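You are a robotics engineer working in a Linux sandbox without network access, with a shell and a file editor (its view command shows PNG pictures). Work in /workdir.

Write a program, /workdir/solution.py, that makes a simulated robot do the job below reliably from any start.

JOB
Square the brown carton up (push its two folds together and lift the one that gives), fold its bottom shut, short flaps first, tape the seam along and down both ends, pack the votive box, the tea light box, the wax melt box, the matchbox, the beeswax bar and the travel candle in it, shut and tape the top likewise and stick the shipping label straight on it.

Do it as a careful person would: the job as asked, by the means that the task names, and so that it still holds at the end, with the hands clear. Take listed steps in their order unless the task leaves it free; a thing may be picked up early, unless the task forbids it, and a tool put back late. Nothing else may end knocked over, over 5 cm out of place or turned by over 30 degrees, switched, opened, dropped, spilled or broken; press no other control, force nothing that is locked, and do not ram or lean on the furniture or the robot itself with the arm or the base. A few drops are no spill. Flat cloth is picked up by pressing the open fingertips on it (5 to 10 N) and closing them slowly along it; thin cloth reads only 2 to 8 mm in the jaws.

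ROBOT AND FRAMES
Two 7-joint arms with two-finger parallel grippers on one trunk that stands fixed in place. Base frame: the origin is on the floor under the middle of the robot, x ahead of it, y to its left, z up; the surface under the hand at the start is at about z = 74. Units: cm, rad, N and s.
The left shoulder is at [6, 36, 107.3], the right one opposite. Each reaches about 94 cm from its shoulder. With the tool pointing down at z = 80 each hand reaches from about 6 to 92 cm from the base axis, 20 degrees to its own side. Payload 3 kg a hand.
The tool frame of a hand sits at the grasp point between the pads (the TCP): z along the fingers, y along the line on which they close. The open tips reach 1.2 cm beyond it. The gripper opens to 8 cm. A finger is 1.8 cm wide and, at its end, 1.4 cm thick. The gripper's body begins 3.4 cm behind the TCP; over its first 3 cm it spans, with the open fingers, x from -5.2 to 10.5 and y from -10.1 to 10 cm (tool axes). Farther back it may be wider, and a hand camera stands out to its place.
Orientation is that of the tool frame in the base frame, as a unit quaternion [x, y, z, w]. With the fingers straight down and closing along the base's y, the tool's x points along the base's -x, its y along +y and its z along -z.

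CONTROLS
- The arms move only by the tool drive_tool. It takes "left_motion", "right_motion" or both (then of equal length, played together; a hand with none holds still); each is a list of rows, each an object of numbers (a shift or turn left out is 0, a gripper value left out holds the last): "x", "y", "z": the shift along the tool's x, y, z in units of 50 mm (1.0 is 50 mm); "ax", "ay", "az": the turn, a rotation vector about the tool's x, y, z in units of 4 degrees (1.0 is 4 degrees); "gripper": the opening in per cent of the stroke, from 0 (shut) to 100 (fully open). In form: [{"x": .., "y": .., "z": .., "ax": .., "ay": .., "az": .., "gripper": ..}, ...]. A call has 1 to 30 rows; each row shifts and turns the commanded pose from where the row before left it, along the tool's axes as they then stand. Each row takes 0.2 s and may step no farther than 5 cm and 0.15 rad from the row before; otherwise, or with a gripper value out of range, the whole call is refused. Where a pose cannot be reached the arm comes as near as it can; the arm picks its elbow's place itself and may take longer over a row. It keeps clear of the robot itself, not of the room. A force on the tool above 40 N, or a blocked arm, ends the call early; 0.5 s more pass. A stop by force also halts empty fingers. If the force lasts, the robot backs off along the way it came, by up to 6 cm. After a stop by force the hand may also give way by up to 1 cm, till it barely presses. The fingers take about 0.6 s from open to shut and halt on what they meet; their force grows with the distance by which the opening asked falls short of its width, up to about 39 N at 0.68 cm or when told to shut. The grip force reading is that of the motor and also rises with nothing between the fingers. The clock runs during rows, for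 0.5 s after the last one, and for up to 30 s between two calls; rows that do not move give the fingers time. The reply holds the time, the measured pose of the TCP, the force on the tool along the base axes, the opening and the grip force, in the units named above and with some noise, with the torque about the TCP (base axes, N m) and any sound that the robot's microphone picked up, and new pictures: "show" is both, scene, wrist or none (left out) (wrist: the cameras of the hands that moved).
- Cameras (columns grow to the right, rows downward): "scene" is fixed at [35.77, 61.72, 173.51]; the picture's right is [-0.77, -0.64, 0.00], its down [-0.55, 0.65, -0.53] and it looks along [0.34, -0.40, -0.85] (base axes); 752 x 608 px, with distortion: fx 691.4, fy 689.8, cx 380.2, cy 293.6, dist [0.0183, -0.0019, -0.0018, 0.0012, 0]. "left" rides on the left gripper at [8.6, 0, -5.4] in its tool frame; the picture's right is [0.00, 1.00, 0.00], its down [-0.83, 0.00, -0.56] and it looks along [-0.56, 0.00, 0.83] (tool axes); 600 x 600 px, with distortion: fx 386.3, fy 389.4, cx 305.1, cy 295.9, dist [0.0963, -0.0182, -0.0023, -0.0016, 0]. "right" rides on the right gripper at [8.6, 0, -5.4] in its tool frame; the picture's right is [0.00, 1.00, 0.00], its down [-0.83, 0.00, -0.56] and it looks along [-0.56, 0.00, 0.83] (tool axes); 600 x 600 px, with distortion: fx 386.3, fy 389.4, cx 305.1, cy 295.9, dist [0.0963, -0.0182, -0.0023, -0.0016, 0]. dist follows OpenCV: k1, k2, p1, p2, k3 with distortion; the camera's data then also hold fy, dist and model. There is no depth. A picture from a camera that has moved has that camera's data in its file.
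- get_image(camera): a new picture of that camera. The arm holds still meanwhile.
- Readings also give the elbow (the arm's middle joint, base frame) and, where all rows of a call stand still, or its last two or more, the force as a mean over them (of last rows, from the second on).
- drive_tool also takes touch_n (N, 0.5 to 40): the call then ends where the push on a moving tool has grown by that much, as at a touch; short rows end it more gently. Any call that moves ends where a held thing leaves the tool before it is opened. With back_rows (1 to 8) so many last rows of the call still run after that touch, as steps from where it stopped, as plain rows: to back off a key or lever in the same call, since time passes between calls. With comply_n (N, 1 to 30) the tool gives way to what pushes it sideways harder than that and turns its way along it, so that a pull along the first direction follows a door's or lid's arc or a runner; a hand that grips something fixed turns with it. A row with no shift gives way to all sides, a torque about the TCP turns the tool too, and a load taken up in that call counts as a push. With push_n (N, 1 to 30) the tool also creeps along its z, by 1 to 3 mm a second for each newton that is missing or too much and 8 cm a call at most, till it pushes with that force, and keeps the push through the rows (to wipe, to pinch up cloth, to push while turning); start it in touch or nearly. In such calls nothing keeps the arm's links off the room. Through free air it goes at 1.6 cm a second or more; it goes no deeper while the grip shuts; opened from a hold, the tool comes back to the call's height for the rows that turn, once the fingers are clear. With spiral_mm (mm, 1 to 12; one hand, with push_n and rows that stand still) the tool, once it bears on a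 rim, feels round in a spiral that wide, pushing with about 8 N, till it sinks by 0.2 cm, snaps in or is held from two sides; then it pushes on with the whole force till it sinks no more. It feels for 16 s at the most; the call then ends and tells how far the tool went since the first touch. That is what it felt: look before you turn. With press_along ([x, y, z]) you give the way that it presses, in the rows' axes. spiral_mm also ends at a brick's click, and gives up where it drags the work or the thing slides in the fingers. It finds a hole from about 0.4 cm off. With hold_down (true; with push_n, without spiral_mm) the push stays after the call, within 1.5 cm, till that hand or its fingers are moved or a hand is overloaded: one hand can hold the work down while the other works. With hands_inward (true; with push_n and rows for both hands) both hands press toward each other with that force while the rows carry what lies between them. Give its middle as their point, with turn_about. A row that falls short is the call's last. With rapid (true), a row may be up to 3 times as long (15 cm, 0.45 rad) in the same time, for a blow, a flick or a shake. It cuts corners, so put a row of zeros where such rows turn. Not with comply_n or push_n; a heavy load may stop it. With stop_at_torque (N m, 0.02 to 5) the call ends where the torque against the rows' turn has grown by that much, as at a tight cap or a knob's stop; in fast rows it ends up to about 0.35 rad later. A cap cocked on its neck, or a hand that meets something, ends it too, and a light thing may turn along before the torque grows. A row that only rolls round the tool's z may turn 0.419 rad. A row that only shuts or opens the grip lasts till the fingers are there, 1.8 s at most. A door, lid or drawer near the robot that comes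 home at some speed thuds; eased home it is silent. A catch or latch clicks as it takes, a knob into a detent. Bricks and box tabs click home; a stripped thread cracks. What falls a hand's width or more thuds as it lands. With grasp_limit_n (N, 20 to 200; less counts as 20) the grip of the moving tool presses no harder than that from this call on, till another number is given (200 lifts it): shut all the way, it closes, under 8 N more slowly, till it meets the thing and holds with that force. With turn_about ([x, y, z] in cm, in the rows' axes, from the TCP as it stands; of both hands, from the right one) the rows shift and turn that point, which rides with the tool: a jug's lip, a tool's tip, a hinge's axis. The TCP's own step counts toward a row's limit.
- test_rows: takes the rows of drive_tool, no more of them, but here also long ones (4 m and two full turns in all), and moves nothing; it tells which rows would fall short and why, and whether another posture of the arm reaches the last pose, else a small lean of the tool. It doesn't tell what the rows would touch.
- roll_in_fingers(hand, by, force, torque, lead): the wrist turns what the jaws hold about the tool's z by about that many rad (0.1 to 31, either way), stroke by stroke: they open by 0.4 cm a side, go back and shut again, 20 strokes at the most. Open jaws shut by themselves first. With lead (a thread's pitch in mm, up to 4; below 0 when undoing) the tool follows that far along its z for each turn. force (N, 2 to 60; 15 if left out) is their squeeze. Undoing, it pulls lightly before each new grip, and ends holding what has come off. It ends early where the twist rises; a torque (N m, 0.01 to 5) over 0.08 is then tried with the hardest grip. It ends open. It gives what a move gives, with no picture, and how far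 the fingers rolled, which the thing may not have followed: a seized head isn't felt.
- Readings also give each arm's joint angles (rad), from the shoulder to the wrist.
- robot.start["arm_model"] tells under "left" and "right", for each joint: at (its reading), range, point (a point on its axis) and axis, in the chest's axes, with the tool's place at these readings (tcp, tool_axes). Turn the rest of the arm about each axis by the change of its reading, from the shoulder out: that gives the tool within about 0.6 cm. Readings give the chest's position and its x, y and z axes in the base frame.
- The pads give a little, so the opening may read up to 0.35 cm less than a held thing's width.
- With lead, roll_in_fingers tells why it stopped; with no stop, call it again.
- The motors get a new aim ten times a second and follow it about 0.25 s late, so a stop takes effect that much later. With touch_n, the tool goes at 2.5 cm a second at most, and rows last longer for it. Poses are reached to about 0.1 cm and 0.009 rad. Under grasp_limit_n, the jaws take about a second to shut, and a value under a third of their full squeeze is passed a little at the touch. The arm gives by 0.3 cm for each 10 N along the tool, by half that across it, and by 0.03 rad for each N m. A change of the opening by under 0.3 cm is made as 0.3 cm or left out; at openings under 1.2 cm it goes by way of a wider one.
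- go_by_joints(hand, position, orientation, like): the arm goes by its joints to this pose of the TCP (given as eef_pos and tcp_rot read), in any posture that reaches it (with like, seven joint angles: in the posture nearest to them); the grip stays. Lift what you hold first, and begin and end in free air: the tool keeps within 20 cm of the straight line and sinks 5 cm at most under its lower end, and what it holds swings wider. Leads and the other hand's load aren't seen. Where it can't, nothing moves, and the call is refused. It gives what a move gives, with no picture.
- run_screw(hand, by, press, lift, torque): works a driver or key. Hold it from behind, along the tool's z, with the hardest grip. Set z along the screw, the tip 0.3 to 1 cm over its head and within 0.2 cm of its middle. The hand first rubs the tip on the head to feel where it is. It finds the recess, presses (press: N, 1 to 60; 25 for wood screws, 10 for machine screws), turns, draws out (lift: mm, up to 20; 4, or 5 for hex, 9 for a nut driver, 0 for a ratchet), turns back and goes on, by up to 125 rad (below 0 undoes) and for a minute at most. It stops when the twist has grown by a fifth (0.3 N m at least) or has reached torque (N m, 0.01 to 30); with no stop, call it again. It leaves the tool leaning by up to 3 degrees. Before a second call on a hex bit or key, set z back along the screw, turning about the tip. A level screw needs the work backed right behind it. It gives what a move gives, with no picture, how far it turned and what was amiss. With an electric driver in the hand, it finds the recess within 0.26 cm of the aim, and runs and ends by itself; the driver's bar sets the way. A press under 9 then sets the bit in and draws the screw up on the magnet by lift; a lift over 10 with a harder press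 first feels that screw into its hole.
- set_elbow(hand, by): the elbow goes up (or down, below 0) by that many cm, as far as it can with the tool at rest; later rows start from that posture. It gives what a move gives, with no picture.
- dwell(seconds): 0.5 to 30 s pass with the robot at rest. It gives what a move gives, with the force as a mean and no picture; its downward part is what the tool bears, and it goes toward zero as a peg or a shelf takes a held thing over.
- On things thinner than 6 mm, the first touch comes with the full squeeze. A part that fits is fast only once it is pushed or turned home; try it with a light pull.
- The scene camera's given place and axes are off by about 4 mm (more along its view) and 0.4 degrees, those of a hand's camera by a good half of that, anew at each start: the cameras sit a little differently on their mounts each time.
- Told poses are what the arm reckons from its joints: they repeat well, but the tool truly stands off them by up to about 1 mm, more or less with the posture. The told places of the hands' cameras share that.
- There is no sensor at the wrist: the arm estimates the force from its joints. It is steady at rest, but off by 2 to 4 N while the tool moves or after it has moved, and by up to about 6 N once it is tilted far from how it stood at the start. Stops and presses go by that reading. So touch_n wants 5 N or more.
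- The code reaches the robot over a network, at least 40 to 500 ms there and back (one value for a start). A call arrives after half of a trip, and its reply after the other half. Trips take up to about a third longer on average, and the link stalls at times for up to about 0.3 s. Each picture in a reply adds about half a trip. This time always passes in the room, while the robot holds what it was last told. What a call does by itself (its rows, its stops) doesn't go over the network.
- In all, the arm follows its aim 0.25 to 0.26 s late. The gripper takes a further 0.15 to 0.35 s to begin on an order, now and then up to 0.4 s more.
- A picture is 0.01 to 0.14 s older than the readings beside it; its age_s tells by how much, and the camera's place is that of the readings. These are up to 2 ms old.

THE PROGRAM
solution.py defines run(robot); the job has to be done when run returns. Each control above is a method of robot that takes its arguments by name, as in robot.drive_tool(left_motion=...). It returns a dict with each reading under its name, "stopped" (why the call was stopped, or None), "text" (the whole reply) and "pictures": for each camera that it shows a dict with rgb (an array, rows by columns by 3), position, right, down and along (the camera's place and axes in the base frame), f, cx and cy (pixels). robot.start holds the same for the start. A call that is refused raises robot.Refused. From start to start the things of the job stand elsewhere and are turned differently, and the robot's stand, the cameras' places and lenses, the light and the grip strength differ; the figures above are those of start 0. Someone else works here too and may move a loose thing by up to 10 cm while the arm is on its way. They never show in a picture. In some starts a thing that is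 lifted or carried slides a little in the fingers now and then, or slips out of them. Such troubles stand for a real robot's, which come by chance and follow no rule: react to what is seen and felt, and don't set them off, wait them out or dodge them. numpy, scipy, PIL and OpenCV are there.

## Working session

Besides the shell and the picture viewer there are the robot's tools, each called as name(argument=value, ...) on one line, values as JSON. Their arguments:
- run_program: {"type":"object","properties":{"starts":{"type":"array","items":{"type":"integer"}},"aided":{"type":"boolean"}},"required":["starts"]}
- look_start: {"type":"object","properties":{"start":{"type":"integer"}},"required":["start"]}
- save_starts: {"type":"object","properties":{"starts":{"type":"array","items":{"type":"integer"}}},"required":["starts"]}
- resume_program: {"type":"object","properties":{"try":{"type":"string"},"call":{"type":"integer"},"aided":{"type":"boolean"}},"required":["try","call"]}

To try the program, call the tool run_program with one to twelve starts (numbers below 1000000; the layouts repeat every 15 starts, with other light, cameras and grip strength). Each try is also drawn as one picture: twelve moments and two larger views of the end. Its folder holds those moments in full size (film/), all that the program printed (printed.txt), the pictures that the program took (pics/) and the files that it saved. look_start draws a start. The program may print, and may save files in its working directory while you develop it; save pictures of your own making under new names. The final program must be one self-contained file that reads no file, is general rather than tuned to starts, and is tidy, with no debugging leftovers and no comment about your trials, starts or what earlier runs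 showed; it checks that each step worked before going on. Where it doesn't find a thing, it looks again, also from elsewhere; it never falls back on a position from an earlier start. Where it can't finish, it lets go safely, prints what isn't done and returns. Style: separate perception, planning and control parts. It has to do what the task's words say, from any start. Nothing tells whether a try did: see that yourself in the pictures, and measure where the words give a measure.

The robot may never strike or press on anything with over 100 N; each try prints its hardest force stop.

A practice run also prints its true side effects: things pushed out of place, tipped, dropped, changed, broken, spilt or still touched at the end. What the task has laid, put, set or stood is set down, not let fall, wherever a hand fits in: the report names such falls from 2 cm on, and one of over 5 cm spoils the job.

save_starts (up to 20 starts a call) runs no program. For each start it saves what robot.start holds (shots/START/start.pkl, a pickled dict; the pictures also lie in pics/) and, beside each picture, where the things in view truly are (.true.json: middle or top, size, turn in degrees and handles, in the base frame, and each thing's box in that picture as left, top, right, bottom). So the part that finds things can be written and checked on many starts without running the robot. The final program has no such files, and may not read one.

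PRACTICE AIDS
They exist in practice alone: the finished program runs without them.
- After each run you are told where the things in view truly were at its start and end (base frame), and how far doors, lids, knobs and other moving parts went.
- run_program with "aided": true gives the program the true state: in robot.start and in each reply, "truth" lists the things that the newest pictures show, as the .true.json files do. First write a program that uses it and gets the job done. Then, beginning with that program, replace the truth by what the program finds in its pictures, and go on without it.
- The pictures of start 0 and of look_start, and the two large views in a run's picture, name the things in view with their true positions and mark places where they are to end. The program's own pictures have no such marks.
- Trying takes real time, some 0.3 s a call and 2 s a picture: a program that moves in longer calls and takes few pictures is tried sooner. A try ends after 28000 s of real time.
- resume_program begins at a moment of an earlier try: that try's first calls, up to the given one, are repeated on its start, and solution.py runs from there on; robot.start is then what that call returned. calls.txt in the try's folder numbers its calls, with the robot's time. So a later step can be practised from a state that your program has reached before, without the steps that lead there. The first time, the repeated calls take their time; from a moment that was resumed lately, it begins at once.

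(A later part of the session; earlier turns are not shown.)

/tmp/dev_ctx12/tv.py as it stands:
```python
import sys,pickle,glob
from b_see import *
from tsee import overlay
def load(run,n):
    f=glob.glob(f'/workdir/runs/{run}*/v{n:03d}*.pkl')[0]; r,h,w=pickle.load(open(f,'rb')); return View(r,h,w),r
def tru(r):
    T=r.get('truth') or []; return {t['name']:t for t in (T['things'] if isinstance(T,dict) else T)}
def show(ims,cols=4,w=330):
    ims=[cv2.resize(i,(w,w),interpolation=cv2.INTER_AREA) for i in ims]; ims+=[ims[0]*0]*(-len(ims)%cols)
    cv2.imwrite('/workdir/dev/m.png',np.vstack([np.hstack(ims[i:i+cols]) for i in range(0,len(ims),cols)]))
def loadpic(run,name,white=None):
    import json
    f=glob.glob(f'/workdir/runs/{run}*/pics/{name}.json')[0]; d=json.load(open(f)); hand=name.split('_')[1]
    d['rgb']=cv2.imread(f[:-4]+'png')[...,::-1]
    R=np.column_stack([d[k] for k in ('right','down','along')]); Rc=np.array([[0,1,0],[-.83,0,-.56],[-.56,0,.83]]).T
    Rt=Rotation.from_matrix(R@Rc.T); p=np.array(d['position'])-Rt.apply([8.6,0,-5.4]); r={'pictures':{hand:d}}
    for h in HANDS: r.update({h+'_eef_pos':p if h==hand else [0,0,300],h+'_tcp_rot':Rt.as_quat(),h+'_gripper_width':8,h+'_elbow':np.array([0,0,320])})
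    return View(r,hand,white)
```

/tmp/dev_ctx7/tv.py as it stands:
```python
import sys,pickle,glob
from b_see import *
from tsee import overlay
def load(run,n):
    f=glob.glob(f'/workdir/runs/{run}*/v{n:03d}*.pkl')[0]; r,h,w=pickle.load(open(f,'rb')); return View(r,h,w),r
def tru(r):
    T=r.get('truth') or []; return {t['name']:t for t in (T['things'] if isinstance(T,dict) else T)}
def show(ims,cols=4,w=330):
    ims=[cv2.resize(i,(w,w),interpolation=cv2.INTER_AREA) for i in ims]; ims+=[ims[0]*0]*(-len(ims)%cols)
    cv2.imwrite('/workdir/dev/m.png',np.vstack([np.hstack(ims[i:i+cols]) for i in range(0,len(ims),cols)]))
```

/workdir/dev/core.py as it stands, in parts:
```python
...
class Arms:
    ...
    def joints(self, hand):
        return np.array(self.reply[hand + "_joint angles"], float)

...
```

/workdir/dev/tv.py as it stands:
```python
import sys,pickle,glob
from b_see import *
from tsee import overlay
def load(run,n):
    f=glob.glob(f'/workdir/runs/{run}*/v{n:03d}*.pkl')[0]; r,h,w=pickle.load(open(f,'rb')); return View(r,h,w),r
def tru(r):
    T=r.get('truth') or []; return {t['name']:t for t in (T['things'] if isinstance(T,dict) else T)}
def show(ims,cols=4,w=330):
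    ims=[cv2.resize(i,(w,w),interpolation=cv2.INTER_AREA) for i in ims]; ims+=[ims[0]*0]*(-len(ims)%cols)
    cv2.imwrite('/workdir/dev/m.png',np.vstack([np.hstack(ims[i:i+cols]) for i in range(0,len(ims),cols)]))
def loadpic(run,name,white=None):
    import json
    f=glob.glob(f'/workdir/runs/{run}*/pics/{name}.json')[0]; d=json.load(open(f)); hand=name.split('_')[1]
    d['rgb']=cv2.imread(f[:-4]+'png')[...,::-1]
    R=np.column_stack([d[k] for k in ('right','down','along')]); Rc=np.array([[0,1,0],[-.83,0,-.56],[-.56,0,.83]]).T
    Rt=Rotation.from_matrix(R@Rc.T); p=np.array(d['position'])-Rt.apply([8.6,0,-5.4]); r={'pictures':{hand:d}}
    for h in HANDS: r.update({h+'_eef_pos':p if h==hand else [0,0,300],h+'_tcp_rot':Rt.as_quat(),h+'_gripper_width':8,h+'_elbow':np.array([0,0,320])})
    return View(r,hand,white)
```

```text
start 98: the program ran to its end; ended at 1251 s after 591 calls; force stops 0; side effects: none; picture: runs/109_start98/film.png
truly, at the start (base frame, cm): brown carton middle [70.7, 8.7, 74.2], turned -88.0 degrees; votive box middle [75.4, 28.2, 76.1], turned 56.0 degrees; brown carton inside top [66.3, 8.6, 82.3], turned -88.0 degrees; tea light box middle [67.2, 37.4, 75.7], turned 21.0 degrees; wax melt box middle [88.6, 38.7, 75.4], turned 131.0 degrees; matchbox middle [83.6, 28.1, 74.9], turned 73.0 degrees; beeswax bar middle [89.6, 13.2, 75.1], turned -154.0 degrees; travel candle middle [61.5, 50.0, 75.8], turned -156.0 degrees; shipping label middle [76.7, -46.4, 81.5], turned -79.0 degrees; brown carton back bottom flap middle [62.1, -7.5, 75.1], turned to 0.0 degrees (shut 90.0, open 0.0); brown carton back wall middle [71.2, -7.3, 75.1], turned to 178.0 degrees (shut 90.0, open 0.0); red tape gun middle [80.1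, -27.2, 76.9], turned 16.0 degrees; brown carton back top flap middle [80.3, -7.0, 75.1], turned to 0.0 degrees (shut 90.0, open 0.0); brown carton left bottom flap middle [61.9, 11.5, 74.8], turned to 0.0 degrees (shut 90.0, open 0.0); brown carton front bottom flap middle [61.6, 8.5, 74.2], turned to 0.0 degrees (shut 90.0, open 0.0); brown carton left wall middle [70.6, 11.7, 74.8], turned to 2.0 degrees (shut 90.0, open 0.0)
truly, at the end (base frame, cm): brown carton middle [62.0, 16.8, 79.2], turned -1.0 degrees; shipping label middle [62.2, 5.0, 84.5], turned -89.0 degrees; brown carton left top flap middle [55.0, 8.8, 83.9], turned to 90.0 degrees (shut 90.0, open 0.0); brown carton front top flap middle [62.0, 12.8, 84.3], turned to 90.3 degrees (shut 90.0, open 0.0); brown carton left wall middle [50.9, 8.8, 79.2], turned to 88.8 degrees (shut 90.0, open 0.0); brown carton back top flap middle [62.2, 4.5, 84.3], turned to 90.1 degrees (shut 90.0, open 0.0); brown carton right top flap middle [69.2, 8.5, 83.9], turned to 90.0 degrees (shut 90.0, open 0.0); brown carton front bottom flap middle [62.0, 12.8, 74.2], turned to 90.0 degrees (shut 90.0, open 0.0); brown carton back wall middle [62.1, 0.5, 79.2], turned to 91.2 degrees (shut 90.0, open 0.0); brown carton right wall middle [73.3, 8.5, 79.2], turned to 88.8 degrees (shut 90.0, open 0.0); brown carton back bottom flap middle [62.2, 4.5, 74.2], turned to 90.0 degrees (shut 90.0, open 0.0)
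truly, parts that move: brown carton back bottom flap turns from 90 (shut) to 0 (open) degrees: 0 at the start, -2.5 to 90.3 on the way, 90 at the end; brown carton back wall turns from 90 (shut) to 0 (open) degrees: 178 at the start, 45 to 178 on the way, 91.2 at the end; brown carton back top flap turns from 90 (shut) to 0 (open) degrees: 0 at the start, -90.4 to 90.3 on the way, 90.1 at the end; brown carton left bottom flap turns from 90 (shut) to 0 (open) degrees: 0 at the start, 0 to 115.7 on the way, 89.7 at the end; brown carton front bottom flap turns from 90 (shut) to 0 (open) degrees: 0 at the start, -1.5 to 90.3 on the way, 90 at the end; brown carton left wall turns from 90 (shut) to 0 (open) degrees: 2 at the start, 2 to 108.4 on the way, 88.8 at the end; brown carton left top flap turns from 90 (shut) to 0 (open) degrees: 0 at the start, 0 to 114 on the way, 90 at the end; brown carton right bottom flap turns from 90 (shut) to 0 (open) degrees: -0 at the start, -0 to 117.4 on the way, 89.7 at the end
The carton is packed, taped and labelled.

start 99: the program ran to its end; ended at 1124 s after 616 calls; force stops 0; side effects: none; picture: runs/109_start99/film.png
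truly, at the start (base frame, cm): brown carton middle [72.4, 9.9, 74.2], turned -88.0 degrees; votive box middle [57.7, 26.8, 76.1], turned -109.0 degrees; brown carton inside top [67.9, 9.7, 82.3], turned -88.0 degrees; tea light box middle [72.0, 38.0, 75.7], turned -92.0 degrees; wax melt box middle [80.5, 40.4, 75.4], turned -44.0 degrees; matchbox middle [91.1, 33.8, 74.9], turned 81.0 degrees; beeswax bar middle [91.1, 16.7, 75.1], turned 94.0 degrees; travel candle middle [71.1, 47.2, 75.8], turned 75.0 degrees; shipping label middle [77.5, -44.0, 81.5], turned -90.0 degrees; brown carton back bottom flap middle [63.9, -6.4, 75.1], turned to 0.0 degrees (shut 90.0, open 0.0); red tape gun middle [73.9, -29.1, 76.9], turned 10.0 degrees; brown carton back wall middle [73.0, -6.1, 75.1], turned to 178.0 degrees (shut 90.0, open 0.0); brown carton back top flap middle [82.1, -5.8, 75.1], turned to 0.0 degrees (shut 90.0, open 0.0); brown carton left bottom flap middle [63.6, 12.6, 74.8], turned to 0.0 degrees (shut 90.0, open 0.0); brown carton front bottom flap middle [63.3, 9.5, 74.2], turned to 0.0 degrees (shut 90.0, open 0.0); brown carton left wall middle [72.3, 12.9, 74.8], turned to 2.0 degrees (shut 90.0, open 0.0)
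truly, at the end (base frame, cm): brown carton middle [62.7, 15.1, 79.2], turned 0.0 degrees; shipping label middle [62.4, 3.2, 84.5], turned -90.0 degrees; brown carton left top flap middle [55.7, 7.1, 83.9], turned to 90.0 degrees (shut 90.0, open 0.0); brown carton front top flap middle [62.6, 11.1, 84.3], turned to 90.3 degrees (shut 90.0, open 0.0); brown carton left wall middle [51.6, 7.0, 79.2], turned to 88.6 degrees (shut 90.0, open 0.0); brown carton back top flap middle [62.9, 2.8, 84.3], turned to 90.1 degrees (shut 90.0, open 0.0); brown carton right top flap middle [69.9, 6.8, 83.9], turned to 90.0 degrees (shut 90.0, open 0.0); brown carton front bottom flap middle [62.6, 11.1, 74.2], turned to 90.0 degrees (shut 90.0, open 0.0); brown carton back wall middle [62.9, -1.2, 79.2], turned to 91.4 degrees (shut 90.0, open 0.0); brown carton right wall middle [74.0, 6.9, 79.2], turned to 88.6 degrees (shut 90.0, open 0.0); brown carton back bottom flap middle [62.9, 2.8, 74.2], turned to 90.0 degrees (shut 90.0, open 0.0)
truly, parts that move: brown carton back bottom flap turns from 90 (shut) to 0 (open) degrees: 0 at the start, -2.9 to 90.3 on the way, 90 at the end; brown carton back wall turns from 90 (shut) to 0 (open) degrees: 178 at the start, 45 to 178 on the way, 91.4 at the end; brown carton back top flap turns from 90 (shut) to 0 (open) degrees: 0 at the start, -90.9 to 90.3 on the way, 90.1 at the end; brown carton left bottom flap turns from 90 (shut) to 0 (open) degrees: 0 at the start, 0 to 118.7 on the way, 89.7 at the end; brown carton front bottom flap turns from 90 (shut) to 0 (open) degrees: 0 at the start, -1.5 to 90.3 on the way, 90 at the end; brown carton left wall turns from 90 (shut) to 0 (open) degrees: 2 at the start, 2 to 109.9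 on the way, 88.6 at the end; brown carton left top flap turns from 90 (shut) to 0 (open) degrees: 0 at the start, 0 to 119.1 on the way, 90 at the end; brown carton right bottom flap turns from 90 (shut) to 0 (open) degrees: -0 at the start, -0 to 121.3 on the way, 89.7 at the end
The carton is packed, taped and labelled.

start 100: the program ran to its end; ended at 1230 s after 590 calls; force stops 0; side effects: none; picture: runs/109_start100/film.png
truly, at the start (base frame, cm): brown carton middle [73.0, 18.0, 74.2], turned -90.0 degrees; votive box middle [63.5, 42.0, 76.1], turned 167.0 degrees; brown carton inside top [68.5, 18.0, 82.3], turned -90.0 degrees; tea light box middle [75.0, 38.0, 75.7], turned -59.0 degrees; wax melt box middle [88.9, 46.8, 75.4], turned -88.0 degrees; matchbox middle [90.4, 14.2, 74.9], turned -41.0 degrees; beeswax bar middle [81.7, 48.4, 75.1], turned 114.0 degrees; travel candle middle [55.8, 43.9, 75.8], turned -68.0 degrees; shipping label middle [77.5, -34.0, 81.5], turned -90.0 degrees; brown carton back bottom flap middle [63.9, 2.0, 75.1], turned to 0.0 degrees (shut 90.0, open 0.0); brown carton right bottom flap middle [64.3, -1.0, 74.5], turned to -0.0 degrees (shut 90.0, open 0.0); brown carton back wall middle [73.0, 2.0, 75.1], turned to 178.0 degrees (shut 90.0, open 0.0); brown carton right wall middle [73.0, -1.0, 74.5], turned to 2.0 degrees (shut 90.0, open 0.0); brown carton front bottom flap middle [63.9, 18.0, 74.2], turned to 0.0 degrees (shut 90.0, open 0.0); brown carton left bottom flap middle [64.3, 21.0, 74.8], turned to 0.0 degrees (shut 90.0, open 0.0); red tape gun middle [73.9, -19.1, 76.9], turned 10.0 degrees
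truly, at the end (base frame, cm): brown carton middle [62.4, 16.0, 79.2], turned 0.0 degrees; shipping label middle [63.0, 4.4, 84.5], turned -90.0 degrees; brown carton left top flap middle [55.5, 8.0, 83.9], turned to 90.0 degrees (shut 90.0, open 0.0); brown carton front top flap middle [62.3, 12.0, 84.3], turned to 90.3 degrees (shut 90.0, open 0.0); brown carton left wall middle [51.4, 7.9, 79.2], turned to 87.8 degrees (shut 90.0, open 0.0); brown carton back top flap middle [62.9, 3.7, 84.3], turned to 90.1 degrees (shut 90.0, open 0.0); brown carton right top flap middle [69.7, 7.7, 83.9], turned to 90.0 degrees (shut 90.0, open 0.0); brown carton front bottom flap middle [62.3, 12.0, 74.2], turned to 90.0 degrees (shut 90.0, open 0.0); brown carton back wall middle [62.9, -0.3, 79.2], turned to 92.2 degrees (shut 90.0, open 0.0); brown carton right wall middle [73.8, 7.8, 79.2], turned to 87.8 degrees (shut 90.0, open 0.0); brown carton back bottom flap middle [62.9, 3.7, 74.2], turned to 90.0 degrees (shut 90.0, open 0.0)
truly, parts that move: brown carton back bottom flap turns from 90 (shut) to 0 (open) degrees: 0 at the start, -3.2 to 90.3 on the way, 90 at the end; brown carton right bottom flap turns from 90 (shut) to 0 (open) degrees: -0 at the start, -0 to 120.9 on the way, 89.7 at the end; brown carton back wall turns from 90 (shut) to 0 (open) degrees: 178 at the start, 45 to 178 on the way, 92.2 at the end; brown carton right wall turns from 90 (shut) to 0 (open) degrees: 2 at the start, 2 to 135 on the way, 87.8 at the end; brown carton front bottom flap turns from 90 (shut) to 0 (open) degrees: 0 at the start, -1.5 to 90.3 on the way, 90 at the end; brown carton left bottom flap turns from 90 (shut) to 0 (open) degrees: 0 at the start, 0 to 120.5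 on the way, 89.7 at the end; brown carton left wall turns from 90 (shut) to 0 (open) degrees: 2 at the start, 2 to 110.2 on the way, 87.8 at the end; brown carton front top flap turns from 90 (shut) to 0 (open) degrees: 0 at the start, -90.4 to 90.3 on the way, 90.3 at the end
Trying again: the goods are not where they were seen
The carton is packed, taped and labelled.

start 101: the program ran to its end; ended at 1022 s after 557 calls; force stops 0; side effects: none; picture: runs/109_start101/film.png
truly, at the start (base frame, cm): brown carton middle [73.0, 13.0, 74.2], turned -90.0 degrees; votive box middle [64.1, 35.0, 76.1], turned 16.0 degrees; brown carton inside top [68.5, 13.0, 82.3], turned -90.0 degrees; tea light box middle [62.7, 51.4, 75.7], turned 135.0 degrees; wax melt box middle [85.7, 52.2, 75.4], turned 72.0 degrees; matchbox middle [72.9, 51.0, 74.9], turned -83.0 degrees; beeswax bar middle [76.0, 35.2, 75.1], turned -173.0 degrees; travel candle middle [84.7, 31.7, 75.8], turned 138.0 degrees; shipping label middle [77.5, -39.0, 81.5], turned -90.0 degrees; brown carton back bottom flap middle [63.9, -3.0, 75.1], turned to 0.0 degrees (shut 90.0, open 0.0); brown carton right bottom flap middle [64.3, -6.0, 74.5], turned to -0.0 degrees (shut 90.0, open 0.0); brown carton left bottom flap middle [64.3, 16.0, 74.8], turned to 0.0 degrees (shut 90.0, open 0.0); brown carton front bottom flap middle [63.9, 13.0, 74.2], turned to 0.0 degrees (shut 90.0, open 0.0)
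truly, at the end (base frame, cm): brown carton middle [62.6, 16.6, 79.2], turned -1.0 degrees; shipping label middle [63.1, 4.9, 84.5], turned -91.0 degrees; brown carton left top flap middle [55.5, 8.7, 83.9], turned to 90.0 degrees (shut 90.0, open 0.0); brown carton front top flap middle [62.5, 12.6, 84.3], turned to 90.3 degrees (shut 90.0, open 0.0); brown carton left wall middle [51.4, 8.7, 79.2], turned to 88.8 degrees (shut 90.0, open 0.0); brown carton back top flap middle [62.6, 4.3, 84.3], turned to 90.1 degrees (shut 90.0, open 0.0); brown carton right top flap middle [69.7, 8.2, 83.9], turned to 90.0 degrees (shut 90.0, open 0.0); brown carton front bottom flap middle [62.5, 12.6, 74.2], turned to 90.0 degrees (shut 90.0, open 0.0); brown carton back wall middle [62.5, 0.3, 79.2], turned to 91.2 degrees (shut 90.0, open 0.0); brown carton right wall middle [73.8, 8.2, 79.2], turned to 88.8 degrees (shut 90.0, open 0.0); brown carton back bottom flap middle [62.6, 4.3, 74.2], turned to 90.0 degrees (shut 90.0, open 0.0)
truly, parts that move: brown carton back bottom flap turns from 90 (shut) to 0 (open) degrees: 0 at the start, -2.8 to 90.3 on the way, 90 at the end; brown carton right bottom flap turns from 90 (shut) to 0 (open) degrees: -0 at the start, -0 to 116.1 on the way, 89.8 at the end; brown carton left bottom flap turns from 90 (shut) to 0 (open) degrees: 0 at the start, 0 to 113.1 on the way, 89.7 at the end; brown carton front bottom flap turns from 90 (shut) to 0 (open) degrees: 0 at the start, -1.5 to 90.3 on the way, 90 at the end; brown carton left wall turns from 90 (shut) to 0 (open) degrees: 2 at the start, 2 to 108.8 on the way, 88.8 at the end; brown carton back wall turns from 90 (shut) to 0 (open) degrees: 178 at the start, 45 to 178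 on the way, 91.2 at the end; brown carton left top flap turns from 90 (shut) to 0 (open) degrees: 0 at the start, 0 to 121.1 on the way, 90 at the end; brown carton front top flap turns from 90 (shut) to 0 (open) degrees: 0 at the start, -90.8 to 90.3 on the way, 90.3 at the end
Trying again: stopped in row 7 (right hand): the held thing left the tool; the commanded pose is now the measured one
Could not put it back: the gun has slipped out of the fingers
The carton is packed, taped and labelled.

start 102: the program ran to its end; ended at 1169 s after 619 calls; force stops 0; side effects: none; picture: runs/109_start102/film.png
truly, at the start (base frame, cm): brown carton middle [72.7, 9.3, 74.2], turned -98.0 degrees; votive box middle [71.5, 46.7, 76.1], turned -11.0 degrees; brown carton inside top [68.3, 9.9, 82.3], turned -98.0 degrees; tea light box middle [86.1, 34.2, 75.7], turned 169.0 degrees; wax melt box middle [83.6, 43.8, 75.4], turned 125.0 degrees; matchbox middle [91.7, 13.8, 74.9], turned -124.0 degrees; beeswax bar middle [89.8, 25.1, 75.1], turned 21.0 degrees; travel candle middle [58.8, 43.9, 75.8], turned 21.0 degrees; shipping label middle [77.5, -44.0, 81.5], turned -90.0 degrees; vane wheel middle [35.0, 76.0, 80.6], turned 0.0 degrees; bell arm middle [24.0, 61.0, 77.5], turned 0.0 degrees; brown carton back wall middle [70.4, -6.6, 75.1], turned to 178.0 degrees (shut 90.0, open 0.0); brown carton back bottom flap middle [61.3, -5.2, 75.1], turned to 0.0 degrees (shut 90.0, open 0.0); brown carton back top flap middle [79.4, -7.9, 75.1], turned to 0.0 degrees (shut 90.0, open 0.0); red tape gun middle [73.9, -29.1, 76.9], turned 10.0 degrees; brown carton front bottom flap middle [63.6, 10.6, 74.2], turned to 0.0 degrees (shut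 90.0, open 0.0)
truly, at the end (base frame, cm): brown carton middle [62.6, 15.8, 79.2], turned 0.0 degrees; shipping label middle [63.0, 4.0, 84.5], turned -90.0 degrees; brown carton left top flap middle [55.7, 7.8, 83.9], turned to 90.0 degrees (shut 90.0, open 0.0); brown carton front top flap middle [62.6, 11.7, 84.3], turned to 90.3 degrees (shut 90.0, open 0.0); brown carton left wall middle [51.6, 7.6, 79.2], turned to 88.1 degrees (shut 90.0, open 0.0); brown carton back top flap middle [63.0, 3.5, 84.3], turned to 90.1 degrees (shut 90.0, open 0.0); brown carton right top flap middle [69.9, 7.4, 83.9], turned to 90.0 degrees (shut 90.0, open 0.0); brown carton front bottom flap middle [62.6, 11.7, 74.2], turned to 90.0 degrees (shut 90.0, open 0.0); brown carton back wall middle [63.0, -0.6, 79.2], turned to 91.9 degrees (shut 90.0, open 0.0); brown carton right wall middle [74.0, 7.5, 79.2], turned to 88.1 degrees (shut 90.0, open 0.0); brown carton back bottom flap middle [63.0, 3.5, 74.2], turned to 90.0 degrees (shut 90.0, open 0.0)
truly, parts that move: brown carton back wall turns from 90 (shut) to 0 (open) degrees: 178 at the start, 45 to 178 on the way, 91.9 at the end; brown carton back bottom flap turns from 90 (shut) to 0 (open) degrees: 0 at the start, -2.6 to 90.3 on the way, 90 at the end; brown carton back top flap turns from 90 (shut) to 0 (open) degrees: 0 at the start, -90.4 to 90.3 on the way, 90.1 at the end; brown carton front bottom flap turns from 90 (shut) to 0 (open) degrees: 0 at the start, -1.5 to 90.3 on the way, 90 at the end; brown carton right wall turns from 90 (shut) to 0 (open) degrees: 2 at the start, 2 to 135 on the way, 88.1 at the end; brown carton right bottom flap turns from 90 (shut) to 0 (open) degrees: -0 at the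 start, -0 to 124.8 on the way, 89.8 at the end; brown carton left bottom flap turns from 90 (shut) to 0 (open) degrees: 0 at the start, 0 to 130 on the way, 89.7 at the end; brown carton left wall turns from 90 (shut) to 0 (open) degrees: 2 at the start, 2 to 108.9 on the way, 88.1 at the end
The carton is packed, taped and labelled.

start 103: the program ran to its end; ended at 1206 s after 575 calls; force stops 0; side effects: none; picture: runs/109_start103/film.png
truly, at the start (base frame, cm): brown carton middle [64.2, 15.3, 74.2], turned -82.0 degrees; votive box middle [58.6, 44.3, 76.1], turned -99.0 degrees; brown carton inside top [59.8, 14.7, 82.3], turned -82.0 degrees; tea light box middle [72.5, 55.8, 75.7], turned 121.0 degrees; wax melt box middle [82.8, 26.6, 75.4], turned -94.0 degrees; matchbox middle [91.5, 50.8, 74.9], turned 168.0 degrees; beeswax bar middle [69.1, 42.1, 75.1], turned 102.0 degrees; travel candle middle [78.7, 40.8, 75.8], turned 153.0 degrees; shipping label middle [69.4, -37.1, 81.5], turned -117.0 degrees; brown carton back bottom flap middle [57.2, -1.7, 75.1], turned to 0.0 degrees (shut 90.0, open 0.0); brown carton right bottom flap middle [58.0, -4.7, 74.5], turned to -0.0 degrees (shut 90.0, open 0.0); brown carton back wall middle [66.3, -0.5, 75.1], turned to 178.0 degrees (shut 90.0, open 0.0); brown carton right wall middle [66.7, -3.5, 74.5], turned to 2.0 degrees (shut 90.0, open 0.0); brown carton front bottom flap middle [55.1, 14.1, 74.2], turned to 0.0 degrees (shut 90.0, open 0.0); brown carton left bottom flap middle [55.1, 17.2, 74.8], turned to 0.0 degrees (shut 90.0, open 0.0); brown carton back top flap middle [75.3, 0.7, 75.1], turned to 0.0 degrees (shut 90.0, open 0.0)
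truly, at the end (base frame, cm): brown carton middle [61.4, 14.6, 79.2], turned -1.0 degrees; shipping label middle [60.7, 2.5, 84.5], turned -90.0 degrees; brown carton left top flap middle [54.5, 6.7, 83.9], turned to 90.0 degrees (shut 90.0, open 0.0); brown carton front top flap middle [61.4, 10.5, 84.3], turned to 90.3 degrees (shut 90.0, open 0.0); brown carton left wall middle [50.4, 6.6, 79.2], turned to 87.7 degrees (shut 90.0, open 0.0); brown carton back top flap middle [61.9, 2.3, 84.3], turned to 90.1 degrees (shut 90.0, open 0.0); brown carton right top flap middle [68.7, 6.1, 83.9], turned to 90.0 degrees (shut 90.0, open 0.0); brown carton front bottom flap middle [61.4, 10.5, 74.2], turned to 90.0 degrees (shut 90.0, open 0.0); brown carton back wall middle [61.8, -1.8, 79.2], turned to 92.3 degrees (shut 90.0, open 0.0); brown carton right wall middle [72.8, 6.2, 79.2], turned to 87.7 degrees (shut 90.0, open 0.0); brown carton back bottom flap middle [61.9, 2.3, 74.2], turned to 90.0 degrees (shut 90.0, open 0.0); label feeder middle [71.7, -38.3, 77.7], turned -117.0 degrees
truly, parts that move: brown carton back bottom flap turns from 90 (shut) to 0 (open) degrees: 0 at the start, -3.3 to 90.3 on the way, 90 at the end; brown carton right bottom flap turns from 90 (shut) to 0 (open) degrees: -0 at the start, -0 to 120.9 on the way, 89.7 at the end; brown carton back wall turns from 90 (shut) to 0 (open) degrees: 178 at the start, 45 to 178 on the way, 92.3 at the end; brown carton right wall turns from 90 (shut) to 0 (open) degrees: 2 at the start, 2 to 135 on the way, 87.7 at the end; brown carton front bottom flap turns from 90 (shut) to 0 (open) degrees: 0 at the start, -1.5 to 90.3 on the way, 90 at the end; brown carton left bottom flap turns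 from 90 (shut) to 0 (open) degrees: 0 at the start, 0 to 120.6 on the way, 89.7 at the end; brown carton back top flap turns from 90 (shut) to 0 (open) degrees: 0 at the start, -91.8 to 90.3 on the way, 90.1 at the end; brown carton left wall turns from 90 (shut) to 0 (open) degrees: 2 at the start, 2 to 110.2 on the way, 87.7 at the end
Trying again: stopped in row 9 (right hand): the held thing left the tool; the commanded pose is now the measured one
Could not put it back: the gun has slipped out of the fingers
The carton is packed, taped and labelled.

start 104: the program ran to its end; ended at 1277 s after 600 calls; force stops 0; side effects: none; picture: runs/109_start104/film.png
truly, at the start (base frame, cm): brown carton middle [70.4, 6.1, 74.2], turned -95.0 degrees; votive box middle [92.9, 16.5, 76.1], turned -93.0 degrees; brown carton inside top [65.9, 6.5, 82.3], turned -95.0 degrees; tea light box middle [68.1, 43.5, 75.7], turned 138.0 degrees; wax melt box middle [92.8, 27.8, 75.4], turned -163.0 degrees; matchbox middle [72.8, 24.3, 74.9], turned 97.0 degrees; beeswax bar middle [58.6, 44.9, 75.1], turned 101.0 degrees; travel candle middle [79.0, 42.9, 75.8], turned -14.0 degrees; shipping label middle [69.6, -45.0, 81.5], turned -87.0 degrees; brown carton back bottom flap middle [59.8, -9.0, 75.1], turned to 0.0 degrees (shut 90.0, open 0.0); brown carton back wall middle [68.9, -9.8, 75.1], turned to 178.0 degrees (shut 90.0, open 0.0); brown carton front bottom flap middle [61.3, 7.0, 74.2], turned to 0.0 degrees (shut 90.0, open 0.0); brown carton left bottom flap middle [61.9, 9.9, 74.8], turned to 0.0 degrees (shut 90.0, open 0.0); brown carton back top flap middle [78.0, -10.6, 75.1], turned to 0.0 degrees (shut 90.0, open 0.0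); red tape gun middle [73.7, -29.1, 76.9], turned 4.0 degrees; brown carton left wall middle [70.7, 9.1, 74.8], turned to 2.0 degrees (shut 90.0, open 0.0)
truly, at the end (base frame, cm): brown carton middle [63.0, 15.6, 79.2], turned 0.0 degrees; shipping label middle [63.1, 3.8, 84.5], turned -90.0 degrees; brown carton left top flap middle [56.2, 7.6, 83.9], turned to 90.0 degrees (shut 90.0, open 0.0); brown carton front top flap middle [63.0, 11.5, 84.3], turned to 90.3 degrees (shut 90.0, open 0.0); brown carton left wall middle [52.1, 7.4, 79.2], turned to 87.8 degrees (shut 90.0, open 0.0); brown carton back top flap middle [63.6, 3.3, 84.3], turned to 90.1 degrees (shut 90.0, open 0.0); brown carton right top flap middle [70.4, 7.3, 83.9], turned to 90.0 degrees (shut 90.0, open 0.0); brown carton front bottom flap middle [63.0, 11.5, 74.2], turned to 90.0 degrees (shut 90.0, open 0.0); brown carton back wall middle [63.6, -0.8, 79.2], turned to 92.2 degrees (shut 90.0, open 0.0); brown carton right wall middle [74.5, 7.4, 79.2], turned to 87.8 degrees (shut 90.0, open 0.0); brown carton back bottom flap middle [63.6, 3.3, 74.2], turned to 90.0 degrees (shut 90.0, open 0.0); label feeder middle [72.2, -44.9, 77.7], turned -87.0 degrees
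truly, parts that move: brown carton back bottom flap turns from 90 (shut) to 0 (open) degrees: 0 at the start, -2.7 to 90.3 on the way, 90 at the end; brown carton back wall turns from 90 (shut) to 0 (open) degrees: 178 at the start, 45 to 178 on the way, 92.2 at the end; brown carton front bottom flap turns from 90 (shut) to 0 (open) degrees: 0 at the start, -1.5 to 90.3 on the way, 90 at the end; brown carton left bottom flap turns from 90 (shut) to 0 (open) degrees: 0 at the start, 0 to 110.3 on the way, 89.7 at the end; brown carton back top flap turns from 90 (shut) to 0 (open) degrees: 0 at the start, -90.6 to 90.3 on the way, 90.1 at the end; brown carton left wall turns from 90 (shut) to 0 (open) degrees: 2 at the start, 2 to 108.3 on the way, 87.8 at the end; brown carton right wall turns from 90 (shut) to 0 (open) degrees: 2 at the start, 2 to 135 on the way, 87.8 at the end; brown carton right bottom flap turns from 90 (shut) to 0 (open) degrees: -0 at the start, -0 to 116.7 on the way, 89.8 at the end
Trying again: stopped in row 14 (left hand): the held thing left the tool; the commanded pose is now the measured one
The carton is packed, taped and labelled.

start 105: the program ran to its end; ended at 1211 s after 618 calls; force stops 0; side effects: none; picture: runs/109_start105/film.png
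truly, at the start (base frame, cm): brown carton middle [65.7, 14.7, 74.2], turned -67.0 degrees; votive box middle [60.0, 33.2, 76.1], turned 134.0 degrees; brown carton inside top [61.6, 12.9, 82.3], turned -67.0 degrees; tea light box middle [83.7, 56.4, 75.7], turned -113.0 degrees; wax melt box middle [70.6, 45.7, 75.4], turned 22.0 degrees; matchbox middle [72.3, 35.0, 74.9], turned -101.0 degrees; beeswax bar middle [84.7, 29.0, 75.1], turned 24.0 degrees; travel candle middle [54.7, 49.6, 75.8], turned 47.0 degrees; shipping label middle [84.8, -36.6, 81.5], turned -86.0 degrees; brown carton back bottom flap middle [63.5, -3.6, 75.1], turned to 0.0 degrees (shut 90.0, open 0.0); brown carton front bottom flap middle [57.3, 11.1, 74.2], turned to 0.0 degrees (shut 90.0, open 0.0); brown carton right bottom flap middle [65.1, -6.2, 74.5], turned to -0.0 degrees (shut 90.0, open 0.0); brown carton left bottom flap middle [56.5, 14.0, 74.8], turned to 0.0 degrees (shut 90.0, open 0.0); brown carton back wall middle [72.0, 0.0, 75.1], turned to 178.0 degrees (shut 90.0, open 0.0); brown carton right wall middle [73.1, -2.8, 74.5], turned to 2.0 degrees (shut 90.0, open 0.0); brown carton left wall middle [64.5, 17.4, 74.8], turned to 2.0 degrees (shut 90.0, open 0.0)
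truly, at the end (base frame, cm): brown carton middle [63.1, 15.2, 79.2], turned -1.0 degrees; shipping label middle [62.8, 3.7, 84.5], turned -92.0 degrees; brown carton left top flap middle [55.9, 7.2, 83.9], turned to 90.0 degrees (shut 90.0, open 0.0); brown carton front top flap middle [63.0, 11.1, 84.3], turned to 90.3 degrees (shut 90.0, open 0.0); brown carton left wall middle [51.9, 7.3, 79.2], turned to 88.9 degrees (shut 90.0, open 0.0); brown carton back top flap middle [63.1, 2.9, 84.3], turned to 90.1 degrees (shut 90.0, open 0.0); brown carton right top flap middle [70.2, 6.8, 83.9], turned to 90.0 degrees (shut 90.0, open 0.0); brown carton front bottom flap middle [63.0, 11.1, 74.2], turned to 90.0 degrees (shut 90.0, open 0.0); brown carton back wall middle [63.0, -1.2, 79.2], turned to 91.1 degrees (shut 90.0, open 0.0); brown carton right wall middle [74.2, 6.7, 79.2], turned to 88.9 degrees (shut 90.0, open 0.0); brown carton back bottom flap middle [63.1, 2.9, 74.2], turned to 90.0 degrees (shut 90.0, open 0.0)
truly, parts that move: brown carton back bottom flap turns from 90 (shut) to 0 (open) degrees: 0 at the start, -2.8 to 90.3 on the way, 90 at the end; brown carton front bottom flap turns from 90 (shut) to 0 (open) degrees: 0 at the start, -1.5 to 90.3 on the way, 90 at the end; brown carton right bottom flap turns from 90 (shut) to 0 (open) degrees: -0 at the start, -0 to 116.1 on the way, 89.7 at the end; brown carton left bottom flap turns from 90 (shut) to 0 (open) degrees: 0 at the start, 0 to 115.1 on the way, 89.7 at the end; brown carton back wall turns from 90 (shut) to 0 (open) degrees: 178 at the start, 45 to 178 on the way, 91.1 at the end; brown carton right wall turns from 90 (shut) to 0 (open) degrees: 2 at the start, 2 to 135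 on the way, 88.9 at the end; brown carton left wall turns from 90 (shut) to 0 (open) degrees: 2 at the start, 2 to 110 on the way, 88.9 at the end; brown carton left top flap turns from 90 (shut) to 0 (open) degrees: 0 at the start, 0 to 120 on the way, 90 at the end
Trying again: stopped in row 9 (left hand): the force on the tool changed by as much as was asked; the commanded pose now lies on the row's line, as far along as the tool got
Trying again: stopped in row 8 (right hand): the held thing left the tool; the commanded pose is now the measured one
Could not put it back: the gun has slipped out of the fingers
Trying again: the gun has slid in the fingers
The carton is packed, taped and labelled.

start 106: the program ran to its end; ended at 501 s after 237 calls; force stops 0; side effects: none; picture: runs/109_start106/film.png
truly, at the start (base frame, cm): brown carton middle [73.0, 18.0, 74.2], turned -90.0 degrees; votive box middle [73.2, 57.1, 76.1], turned 25.0 degrees; brown carton inside top [68.5, 18.0, 82.3], turned -90.0 degrees; tea light box middle [73.5, 46.4, 75.7], turned -29.0 degrees; wax melt box middle [85.4, 47.4, 75.4], turned -173.0 degrees; matchbox middle [67.3, 34.0, 74.9], turned -155.0 degrees; beeswax bar middle [86.1, 36.8, 75.1], turned -153.0 degrees; travel candle middle [65.2, 56.2, 75.8], turned 12.0 degrees; shipping label middle [77.5, -34.0, 81.5], turned -90.0 degrees; brown carton back bottom flap middle [63.9, 2.0, 75.1], turned to 0.0 degrees (shut 90.0, open 0.0); brown carton right bottom flap middle [64.3, -1.0, 74.5], turned to -0.0 degrees (shut 90.0, open 0.0); brown carton left bottom flap middle [64.3, 21.0, 74.8], turned to 0.0 degrees (shut 90.0, open 0.0); brown carton back wall middle [73.0, 2.0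, 75.1], turned to 178.0 degrees (shut 90.0, open 0.0); brown carton front bottom flap middle [63.9, 18.0, 74.2], turned to 0.0 degrees (shut 90.0, open 0.0); red tape gun middle [73.9, -19.1, 76.9], turned 10.0 degrees; brown carton left wall middle [73.0, 21.0, 74.8], turned to 2.0 degrees (shut 90.0, open 0.0)
truly, at the end (base frame, cm): brown carton middle [63.2, 15.5, 87.1], turned 173.0 degrees; votive box middle [73.2, 57.1, 76.1], turned 25.0 degrees; tea light box middle [73.5, 46.4, 75.7], turned -29.0 degrees; wax melt box middle [85.4, 47.4, 75.4], turned -173.0 degrees; matchbox middle [67.3, 34.0, 74.9], turned -155.0 degrees; beeswax bar middle [86.1, 36.8, 75.1], turned -153.0 degrees; travel candle middle [65.2, 56.2, 75.8], turned 12.0 degrees; shipping label middle [77.5, -34.0, 81.5], turned -90.0 degrees; brown carton left bottom flap middle [69.0, 6.7, 91.9], turned to 88.7 degrees (shut 90.0, open 0.0); brown carton back bottom flap middle [61.1, 2.6, 94.7], turned to 53.0 degrees (shut 90.0, open 0.0); brown carton left wall middle [73.0, 6.0, 87.1], turned to 88.1 degrees (shut 90.0, open 0.0); brown carton back wall middle [60.6, -0.6, 87.1], turned to 91.9 degrees (shut 90.0, open 0.0); brown carton front bottom flap middle [62.8, 12.3, 94.7], turned to 53.0 degrees (shut 90.0, open 0.0); brown carton right bottom flap middle [54.8, 8.2, 91.9], turned to 88.7 degrees (shut 90.0, open 0.0); brown carton left top flap middle [73.0, 6.0, 78.4], turned to 0.0 degrees (shut 90.0, open 0.0); brown carton back top flap middle [60.7, -0.6, 78.0], turned to 1.2 degrees (shut 90.0, open 0.0)
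truly, parts that move: brown carton back bottom flap turns from 90 (shut) to 0 (open) degrees: 0 at the start, -2.6 to 90.3 on the way, 53 at the end; brown carton right bottom flap turns from 90 (shut) to 0 (open) degrees: -0 at the start, -0 to 120.2 on the way, 88.7 at the end; brown carton left bottom flap turns from 90 (shut) to 0 (open) degrees: 0 at the start, 0 to 120.1 on the way, 88.7 at the end; brown carton back wall turns from 90 (shut) to 0 (open) degrees: 178 at the start, 45 to 178 on the way, 91.9 at the end; brown carton front bottom flap turns from 90 (shut) to 0 (open) degrees: 0 at the start, -1.5 to 90.3 on the way, 53 at the end; brown carton left wall turns from 90 (shut) to 0 (open) degrees: 2 at the start, 2 to 109.4 on the way, 88.1 at the end; brown carton right wall turns from 90 (shut) to 0 (open) degrees: 2 at the start, 2 to 135 on the way, 88.1 at the end; brown carton left top flap turns from 90 (shut) to 0 (open) degrees: 0 at the start, 0 to 0 on the way, 0 at the end
Trying again: stopped in row 9 (right hand): the held thing left the tool; the commanded pose is now the measured one
Could not put it back: the gun has slipped out of the fingers
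Trying again: the tape gun cannot be found
Trying again: the tape gun cannot be found
Trying again: the tape gun cannot be found
Stopped: the tape gun cannot be found. Not done: shut and tape the bottom; put the tape gun aside; turn the carton over; pack the goods; shut and tape the top; stick the label on; get the label straight; put the tape gun back.
```

```bash
cd /workdir/dev; for s in 96 97 106 105; do ./lg 109_start$s | cut -c1-1700; done; cat last.py; cat > t_.py <<'EOF'
import glob,numpy as np,collections
JR = np.degrees([[-2.86234, 2.86234], [-1.72788, 1.72788], [-2.86234, 2.86234], [0.10472, 3.03687], [-2.86234, 2.86234], [-0.57596, 3.12414], [-3.64774, 2.07694]])
best=collections.defaultdict(list)
for f in glob.glob('../runs/109_*/joints.txt'):
    for l in open(f):
        w=l.split(); v=np.array(w[2:],float).reshape(2,8)
        for h in (0,1):
            m=np.minimum(v[h,:7]-JR[:,0],JR[:,1]-v[h,:7])
            for j in np.flatnonzero(m<7): best[(w[1],'LR'[h],j+1)].append((int(m[j]),f[17:-11]))
            if v[h,7]>33: best[(w[1],'LR'[h],'F')].append((-int(v[h,7]),f[17:-11]))
for k,v in best.items(): print(k,len(set(x[1] for x in v)),min(v))
EOF
./rp t_.py
```

```text
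== 109_start96
 [0] find: end 77.5;  [13] lay: !38 carry<move_good: stopped in row 4 (left hand): the held thing left the tool;  FAILED@38 stopped in row 4 (left hand): the held thing left the tool; the comman move_good:2079 carry:2067 travel:1291;  L[86.4,47.4,83.4]F[3,-1,1]w2.6 R[44.0,-36.0,110.0]F[0,-1,1]w8.0;  [62] square: drag [-2.  4.]; C106 62,9,2 s43; sunk0.35; slid-0.2,-0.0; C132 62,6,3 s81;  [132] stand: C138 62,6,3 s81; C156 61,13,1 s80;  [156] shut: C160 61,13,1 s80; |touch; |top; c0.1 |near; P3 P5 |cut; slide-0.2,-7q0.9; whole1 tails[1, 1];  [256] put: gun e0.0,0.5,1 q0.78;  [258] turn:  [284] pack: !332 carry<pack_good: stopped in row 5 (left hand): the held thing left the tool;  FAILED@332 stopped in row 5 (left hand): the held thing left the tool; the comman carry:2067 travel:1291;  L[55.5,35.2,92.0]F[2,1,-1]w2.6 R[44.0,-36.0,109.9]F[0,-3,1]w7.9;  FAILED@332 stopped in row 5 (left hand): the held thing left the tool; the comman pack_good:2142 carry:2067 travel:1291;  L[55.5,35.2,92.0]F[2,1,-1]w2.6 R[44.0,-36.0,109.9]F[0,-3,1]w7.9;  FAILED@353 the tea light box cannot be found pack_good:2139 ready_grip:2124;  L[63.8,5.3,112.9]F[1,1,0]w8.0 R[44.0,-36.0,110.0]F[1,-1,2]w7.9;  FAILED@365 the tea light box cannot be found pack_good:2139 ready_grip:2124;  L[63.8,5.5,112.9]F[0,-1,-2]w8.0 R[44.0,-36.0,110.0]F[1,-2,1]w7.9;  FAILED@377 the tea light box cannot be found pack_good:2139 ready_grip:2124;  L[63.8,5.5,112.9]F[1,-1,-1]w8.0 R[44.1,-36.0,110.0]F[1,-2,3]w7.9;  FAILED@389 the tea light box cannot be found pack_good:2139 ready_grip:2124;  L[63.8,5.4,112.9]F[1,1,-1]w8.0 R[44.0,-36.0,110.0]F[0,-2,2]w7.9;  FAILED@401 the tea light box cannot be found persist:2036 pack:2176 persis

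== 109_start97
 [0] find: end 58.0;  [18] lay: !26 carry<move_good: stopped in row 9 (left hand): the held thing left the tool;  FAILED@26 stopped in row 9 (left hand): the held thing left the tool; the comman move_good:2079 carry:2067 travel:1291;  L[79.2,34.3,83.7]F[1,-2,0]w2.2 R[44.0,-36.0,110.0]F[0,1,0]w8.0;  [63] square: C@69 q0.92 69.5,-5.0,6,2; drag [-4.  3.]; C@80 q0.89 65.9,-2.4,6,2; C@107 q0.96 66.1,-5.3,6,43; sunk0.27; sunk0.72; slid0.2,-0.0; C@133 q0.94 66.2,-7.8,6,83;  [133] stand: C@139 q0.93 66.2,-7.7,6,83; C@157 q0.93 63.3,8.0,0,82,-2,-1,-0,-2;  [157] shut: C@161 q0.95 63.3,7.9,1,82,-2,-1,-0,-1; C@175 q0.93 63.1,8.0,-3,88,81,-2,77,-3; C@196 q1.00 63.5,7.6,-5,88,88,96,90,89; !205 approach<start_tape: stopped in row 8 (right hand): the held thing left the tool;  FAILED@205 stopped in row 8 (right hand): the held thing left the tool; the comma start_tape:2325 approach:1615 move:1273;  L[61.0,7.7,93.8]F[-2,0,27]w8.0 R[71.1,-28.2,84.0]F[1,0,-2]w0.0;  FAILED@205 the gun has slipped out of the fingers put_gun_back:2314;  L[61.0,7.7,93.8]F[-2,0,27]w8.0 R[71.1,-28.2,84.0]F[1,0,-2]w0.0; C@211 q1.00 63.4,7.5,-5,89,88,106,90,86; |touch;w2.6rw2.6r |top; c-0.0 |near; P-1 P3 P-0 P10 |cut; slide-0.3,-5q0.9; ~C@275 q0.91 63.7,7.5,-4,88,88,89,90,89; whole1 tails[1, 1];  [279] put:  [281] turn: C@287 q0.91 63.7,7.5,-4,88,88,88,90,88; C@308 q0.98 63.7,8.1,0,93,-3,0,-0,-2;  [308] pack: C@312 q0.99 63.7,8.1,0,93,-2,0,-0,-2; C@327 q0.91 63.5,8.3,0,92,-1,-54,-1,-57; UNSEEN tea light box; C@368 q0.92 63.5,8.3,0,92,-1,-53,-1,-57; !383 set_down<pack_good<pack: stopped in row 11 (left hand): the arm was blocked (forearm on something outside);  FAILED@396 the fingers did not close on the travel cand

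== 109_start106
 [0] find: end 67.5; C@13 q1.00 72.4,6.9,-0,2 e-0.5,-0.1,-0,0;  [13] lay:  [13] square: drag [-12.   0.]; C58 61,-4,1 s44; sunk0.35; slid-0.2,-0.0; C84 61,-7,1 s82;  [84] stand: C90 61,-7,1 s82; C108 63,8,-0 s80;  [108] shut: C112 63,8,-0 s80; ~!158 approach<start_tape: stopped in row 9 (right hand): the held thing left the tool;  FAILED@158 stopped in row 9 (right hand): the held thing left the tool; the comma start_tape:2325 approach:1616 travel:1291;  L[60.7,7.7,93.9]F[-5,3,24]w7.9 R[80.5,0.7,101.8]F[2,2,1]w0.0;  FAILED@158 the gun has slipped out of the fingers put_gun_back:2314;  L[60.7,7.7,93.9]F[-5,3,24]w7.9 R[80.5,0.7,101.8]F[2,2,1]w0.0; gun q0.00; gun q0.00; gun q0.02; gun q0.00; gun@174 unseen;  FAILED@174 the tape gun cannot be found shut_and_tape:2337 persist:2029 start_tape:2322 pick_gun:2296 tidy_gun:2287;  L[60.7,7.7,93.9]F[-5,2,24]w7.9 R[78.7,-8.3,105.1]F[2,2,0]w8.0; gun q0.00; gun@186 unseen; gun q0.00; gun@190 unseen; gun@192 unseen; gun@194 unseen;  FAILED@196 the tape gun cannot be found shut_and_tape:2335 tidy_gun:2287;  L[44.0,46.0,110.0]F[1,0,-1]w7.9 R[78.7,-8.3,105.1]F[1,2,0]w8.0; gun q0.00; gun q0.00; gun q0.00; gun@210 unseen; gun@212 unseen; gun@214 unseen;  FAILED@216 the tape gun cannot be found shut_and_tape:2335 tidy_gun:2287;  L[44.0,46.0,110.0]F[1,-1,-1]w7.9 R[78.7,-8.3,105.1]F[2,1,-1]w8.0; gun q0.00; gun@226 unseen; gun q0.00; gun q0.00; gun@232 unseen; gun@234 unseen;  FAILED@236 the tape gun cannot be found persist:2036 seal:2356 persist:2036 shut_and_tape:2335 tidy_gun:2287;  L[44.0,46.1,110.0]F[0,0,0]w7.9 R[78.6,-8.3,105.1]F[0,1,0]w8.0; 

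== 109_start105
 [0] find: lab e0.4,-0.5,0 q0.98; end 67.0;  [12] lay:  [12] square: drag [0. 0.]; C58 69,-5,24 s44; sunk0.34; slid-0.3,0.0; C83 70,-8,24 s81;  [83] stand: C89 70,-8,24 s81; C106 63,8,-1 s80;  [106] shut: C110 64,8,-1 s80; ~C@147 q1.00 63.9,7.0,-8,88,87,92,90,90 e0.5,0.2,1 th89 ; gun e0.5,-0.2,1 q0.84; |touch; |top; c0.1 |near; P1 P4 |cut; ~whole1 tails[1, 1];  [212] put:  [214] turn:  [240] pack:  FAILED@268 stopped in row 9 (left hand): the force on the tool changed by as much pack_good:2139 pick:2064 grasp_good:1820;  L[84.3,57.8,78.9]F[-2,2,3]w6.2 R[44.0,-36.0,110.0]F[-1,-1,1]w8.0;  [417] shut: ~!470 approach<start_tape: stopped in row 8 (right hand): the held thing left the tool;  FAILED@470 stopped in row 8 (right hand): the held thing left the tool; the comma start_tape:2325 approach:1615 move:1273;  L[60.7,7.0,85.9]F[-7,5,24]w7.9 R[74.9,-17.8,83.9]F[0,-1,0]w0.0;  FAILED@470 the gun has slipped out of the fingers put_gun_back:2314;  L[60.7,7.0,85.9]F[-7,5,24]w7.9 R[74.9,-17.8,83.9]F[0,-1,0]w0.0; C@476 q1.00 63.4,7.2,-1,91,84,88,90,91 e0.5,0.2,0 th89 ; slide1.5,4q1.0;  FAILED@488 the gun has slid in the fingers start_tape:2326;  L[60.7,7.0,85.9]F[-7,5,24]w7.9 R[80.8,5.7,98.0]F[-2,0,-3]w2.2; slide1.5,4q1.0; slide1.5,5q1.0; gun0.6; C@502 q1.00 63.4,7.2,-1,91,82,88,90,91 e0.5,0.2,0 th89 ; |touch; |top; c-0.1 |near; P2 P5 |cut; ~~whole1 tails[1, 1];  [570] stick: lab e0.4,-0.5,0 q0.98;  [605] get: ~label off [0.1 0.1 0. ] -0.2;  [615] put: 

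"""last.py RUN n1 n2 ... [cols w]: montage of kept views"""
from tv import *
run=sys.argv[1]; fs=sorted(glob.glob(f'/workdir/runs/{run}*/v*.pkl')); print([f.split('/')[-1][1:-4] for f in fs] if len(fs)<40 else '')
sel=[f for k in sys.argv[2].split(',') for f in ([fs[int(k[1:])]] if k[0]=='i' else [g for g in fs if g.split('/')[-1][1:4]==k.zfill(3)])]
ims=[]
for f in sel:
    r,h,w=pickle.load(open(f,'rb')); ims.append(np.ascontiguousarray(r['pictures'][h]['rgb'][...,::-1]))
show(ims,*map(int,sys.argv[3:]))
('jump', 'R', np.int64(4)) 1 (2, '99')
('set_creases', 'R', 'F') 1 (-34, '105')
('take_label', 'R', np.int64(5)) 1 (6, '104')
('carry', 'L', np.int64(7)) 1 (5, '100')
```

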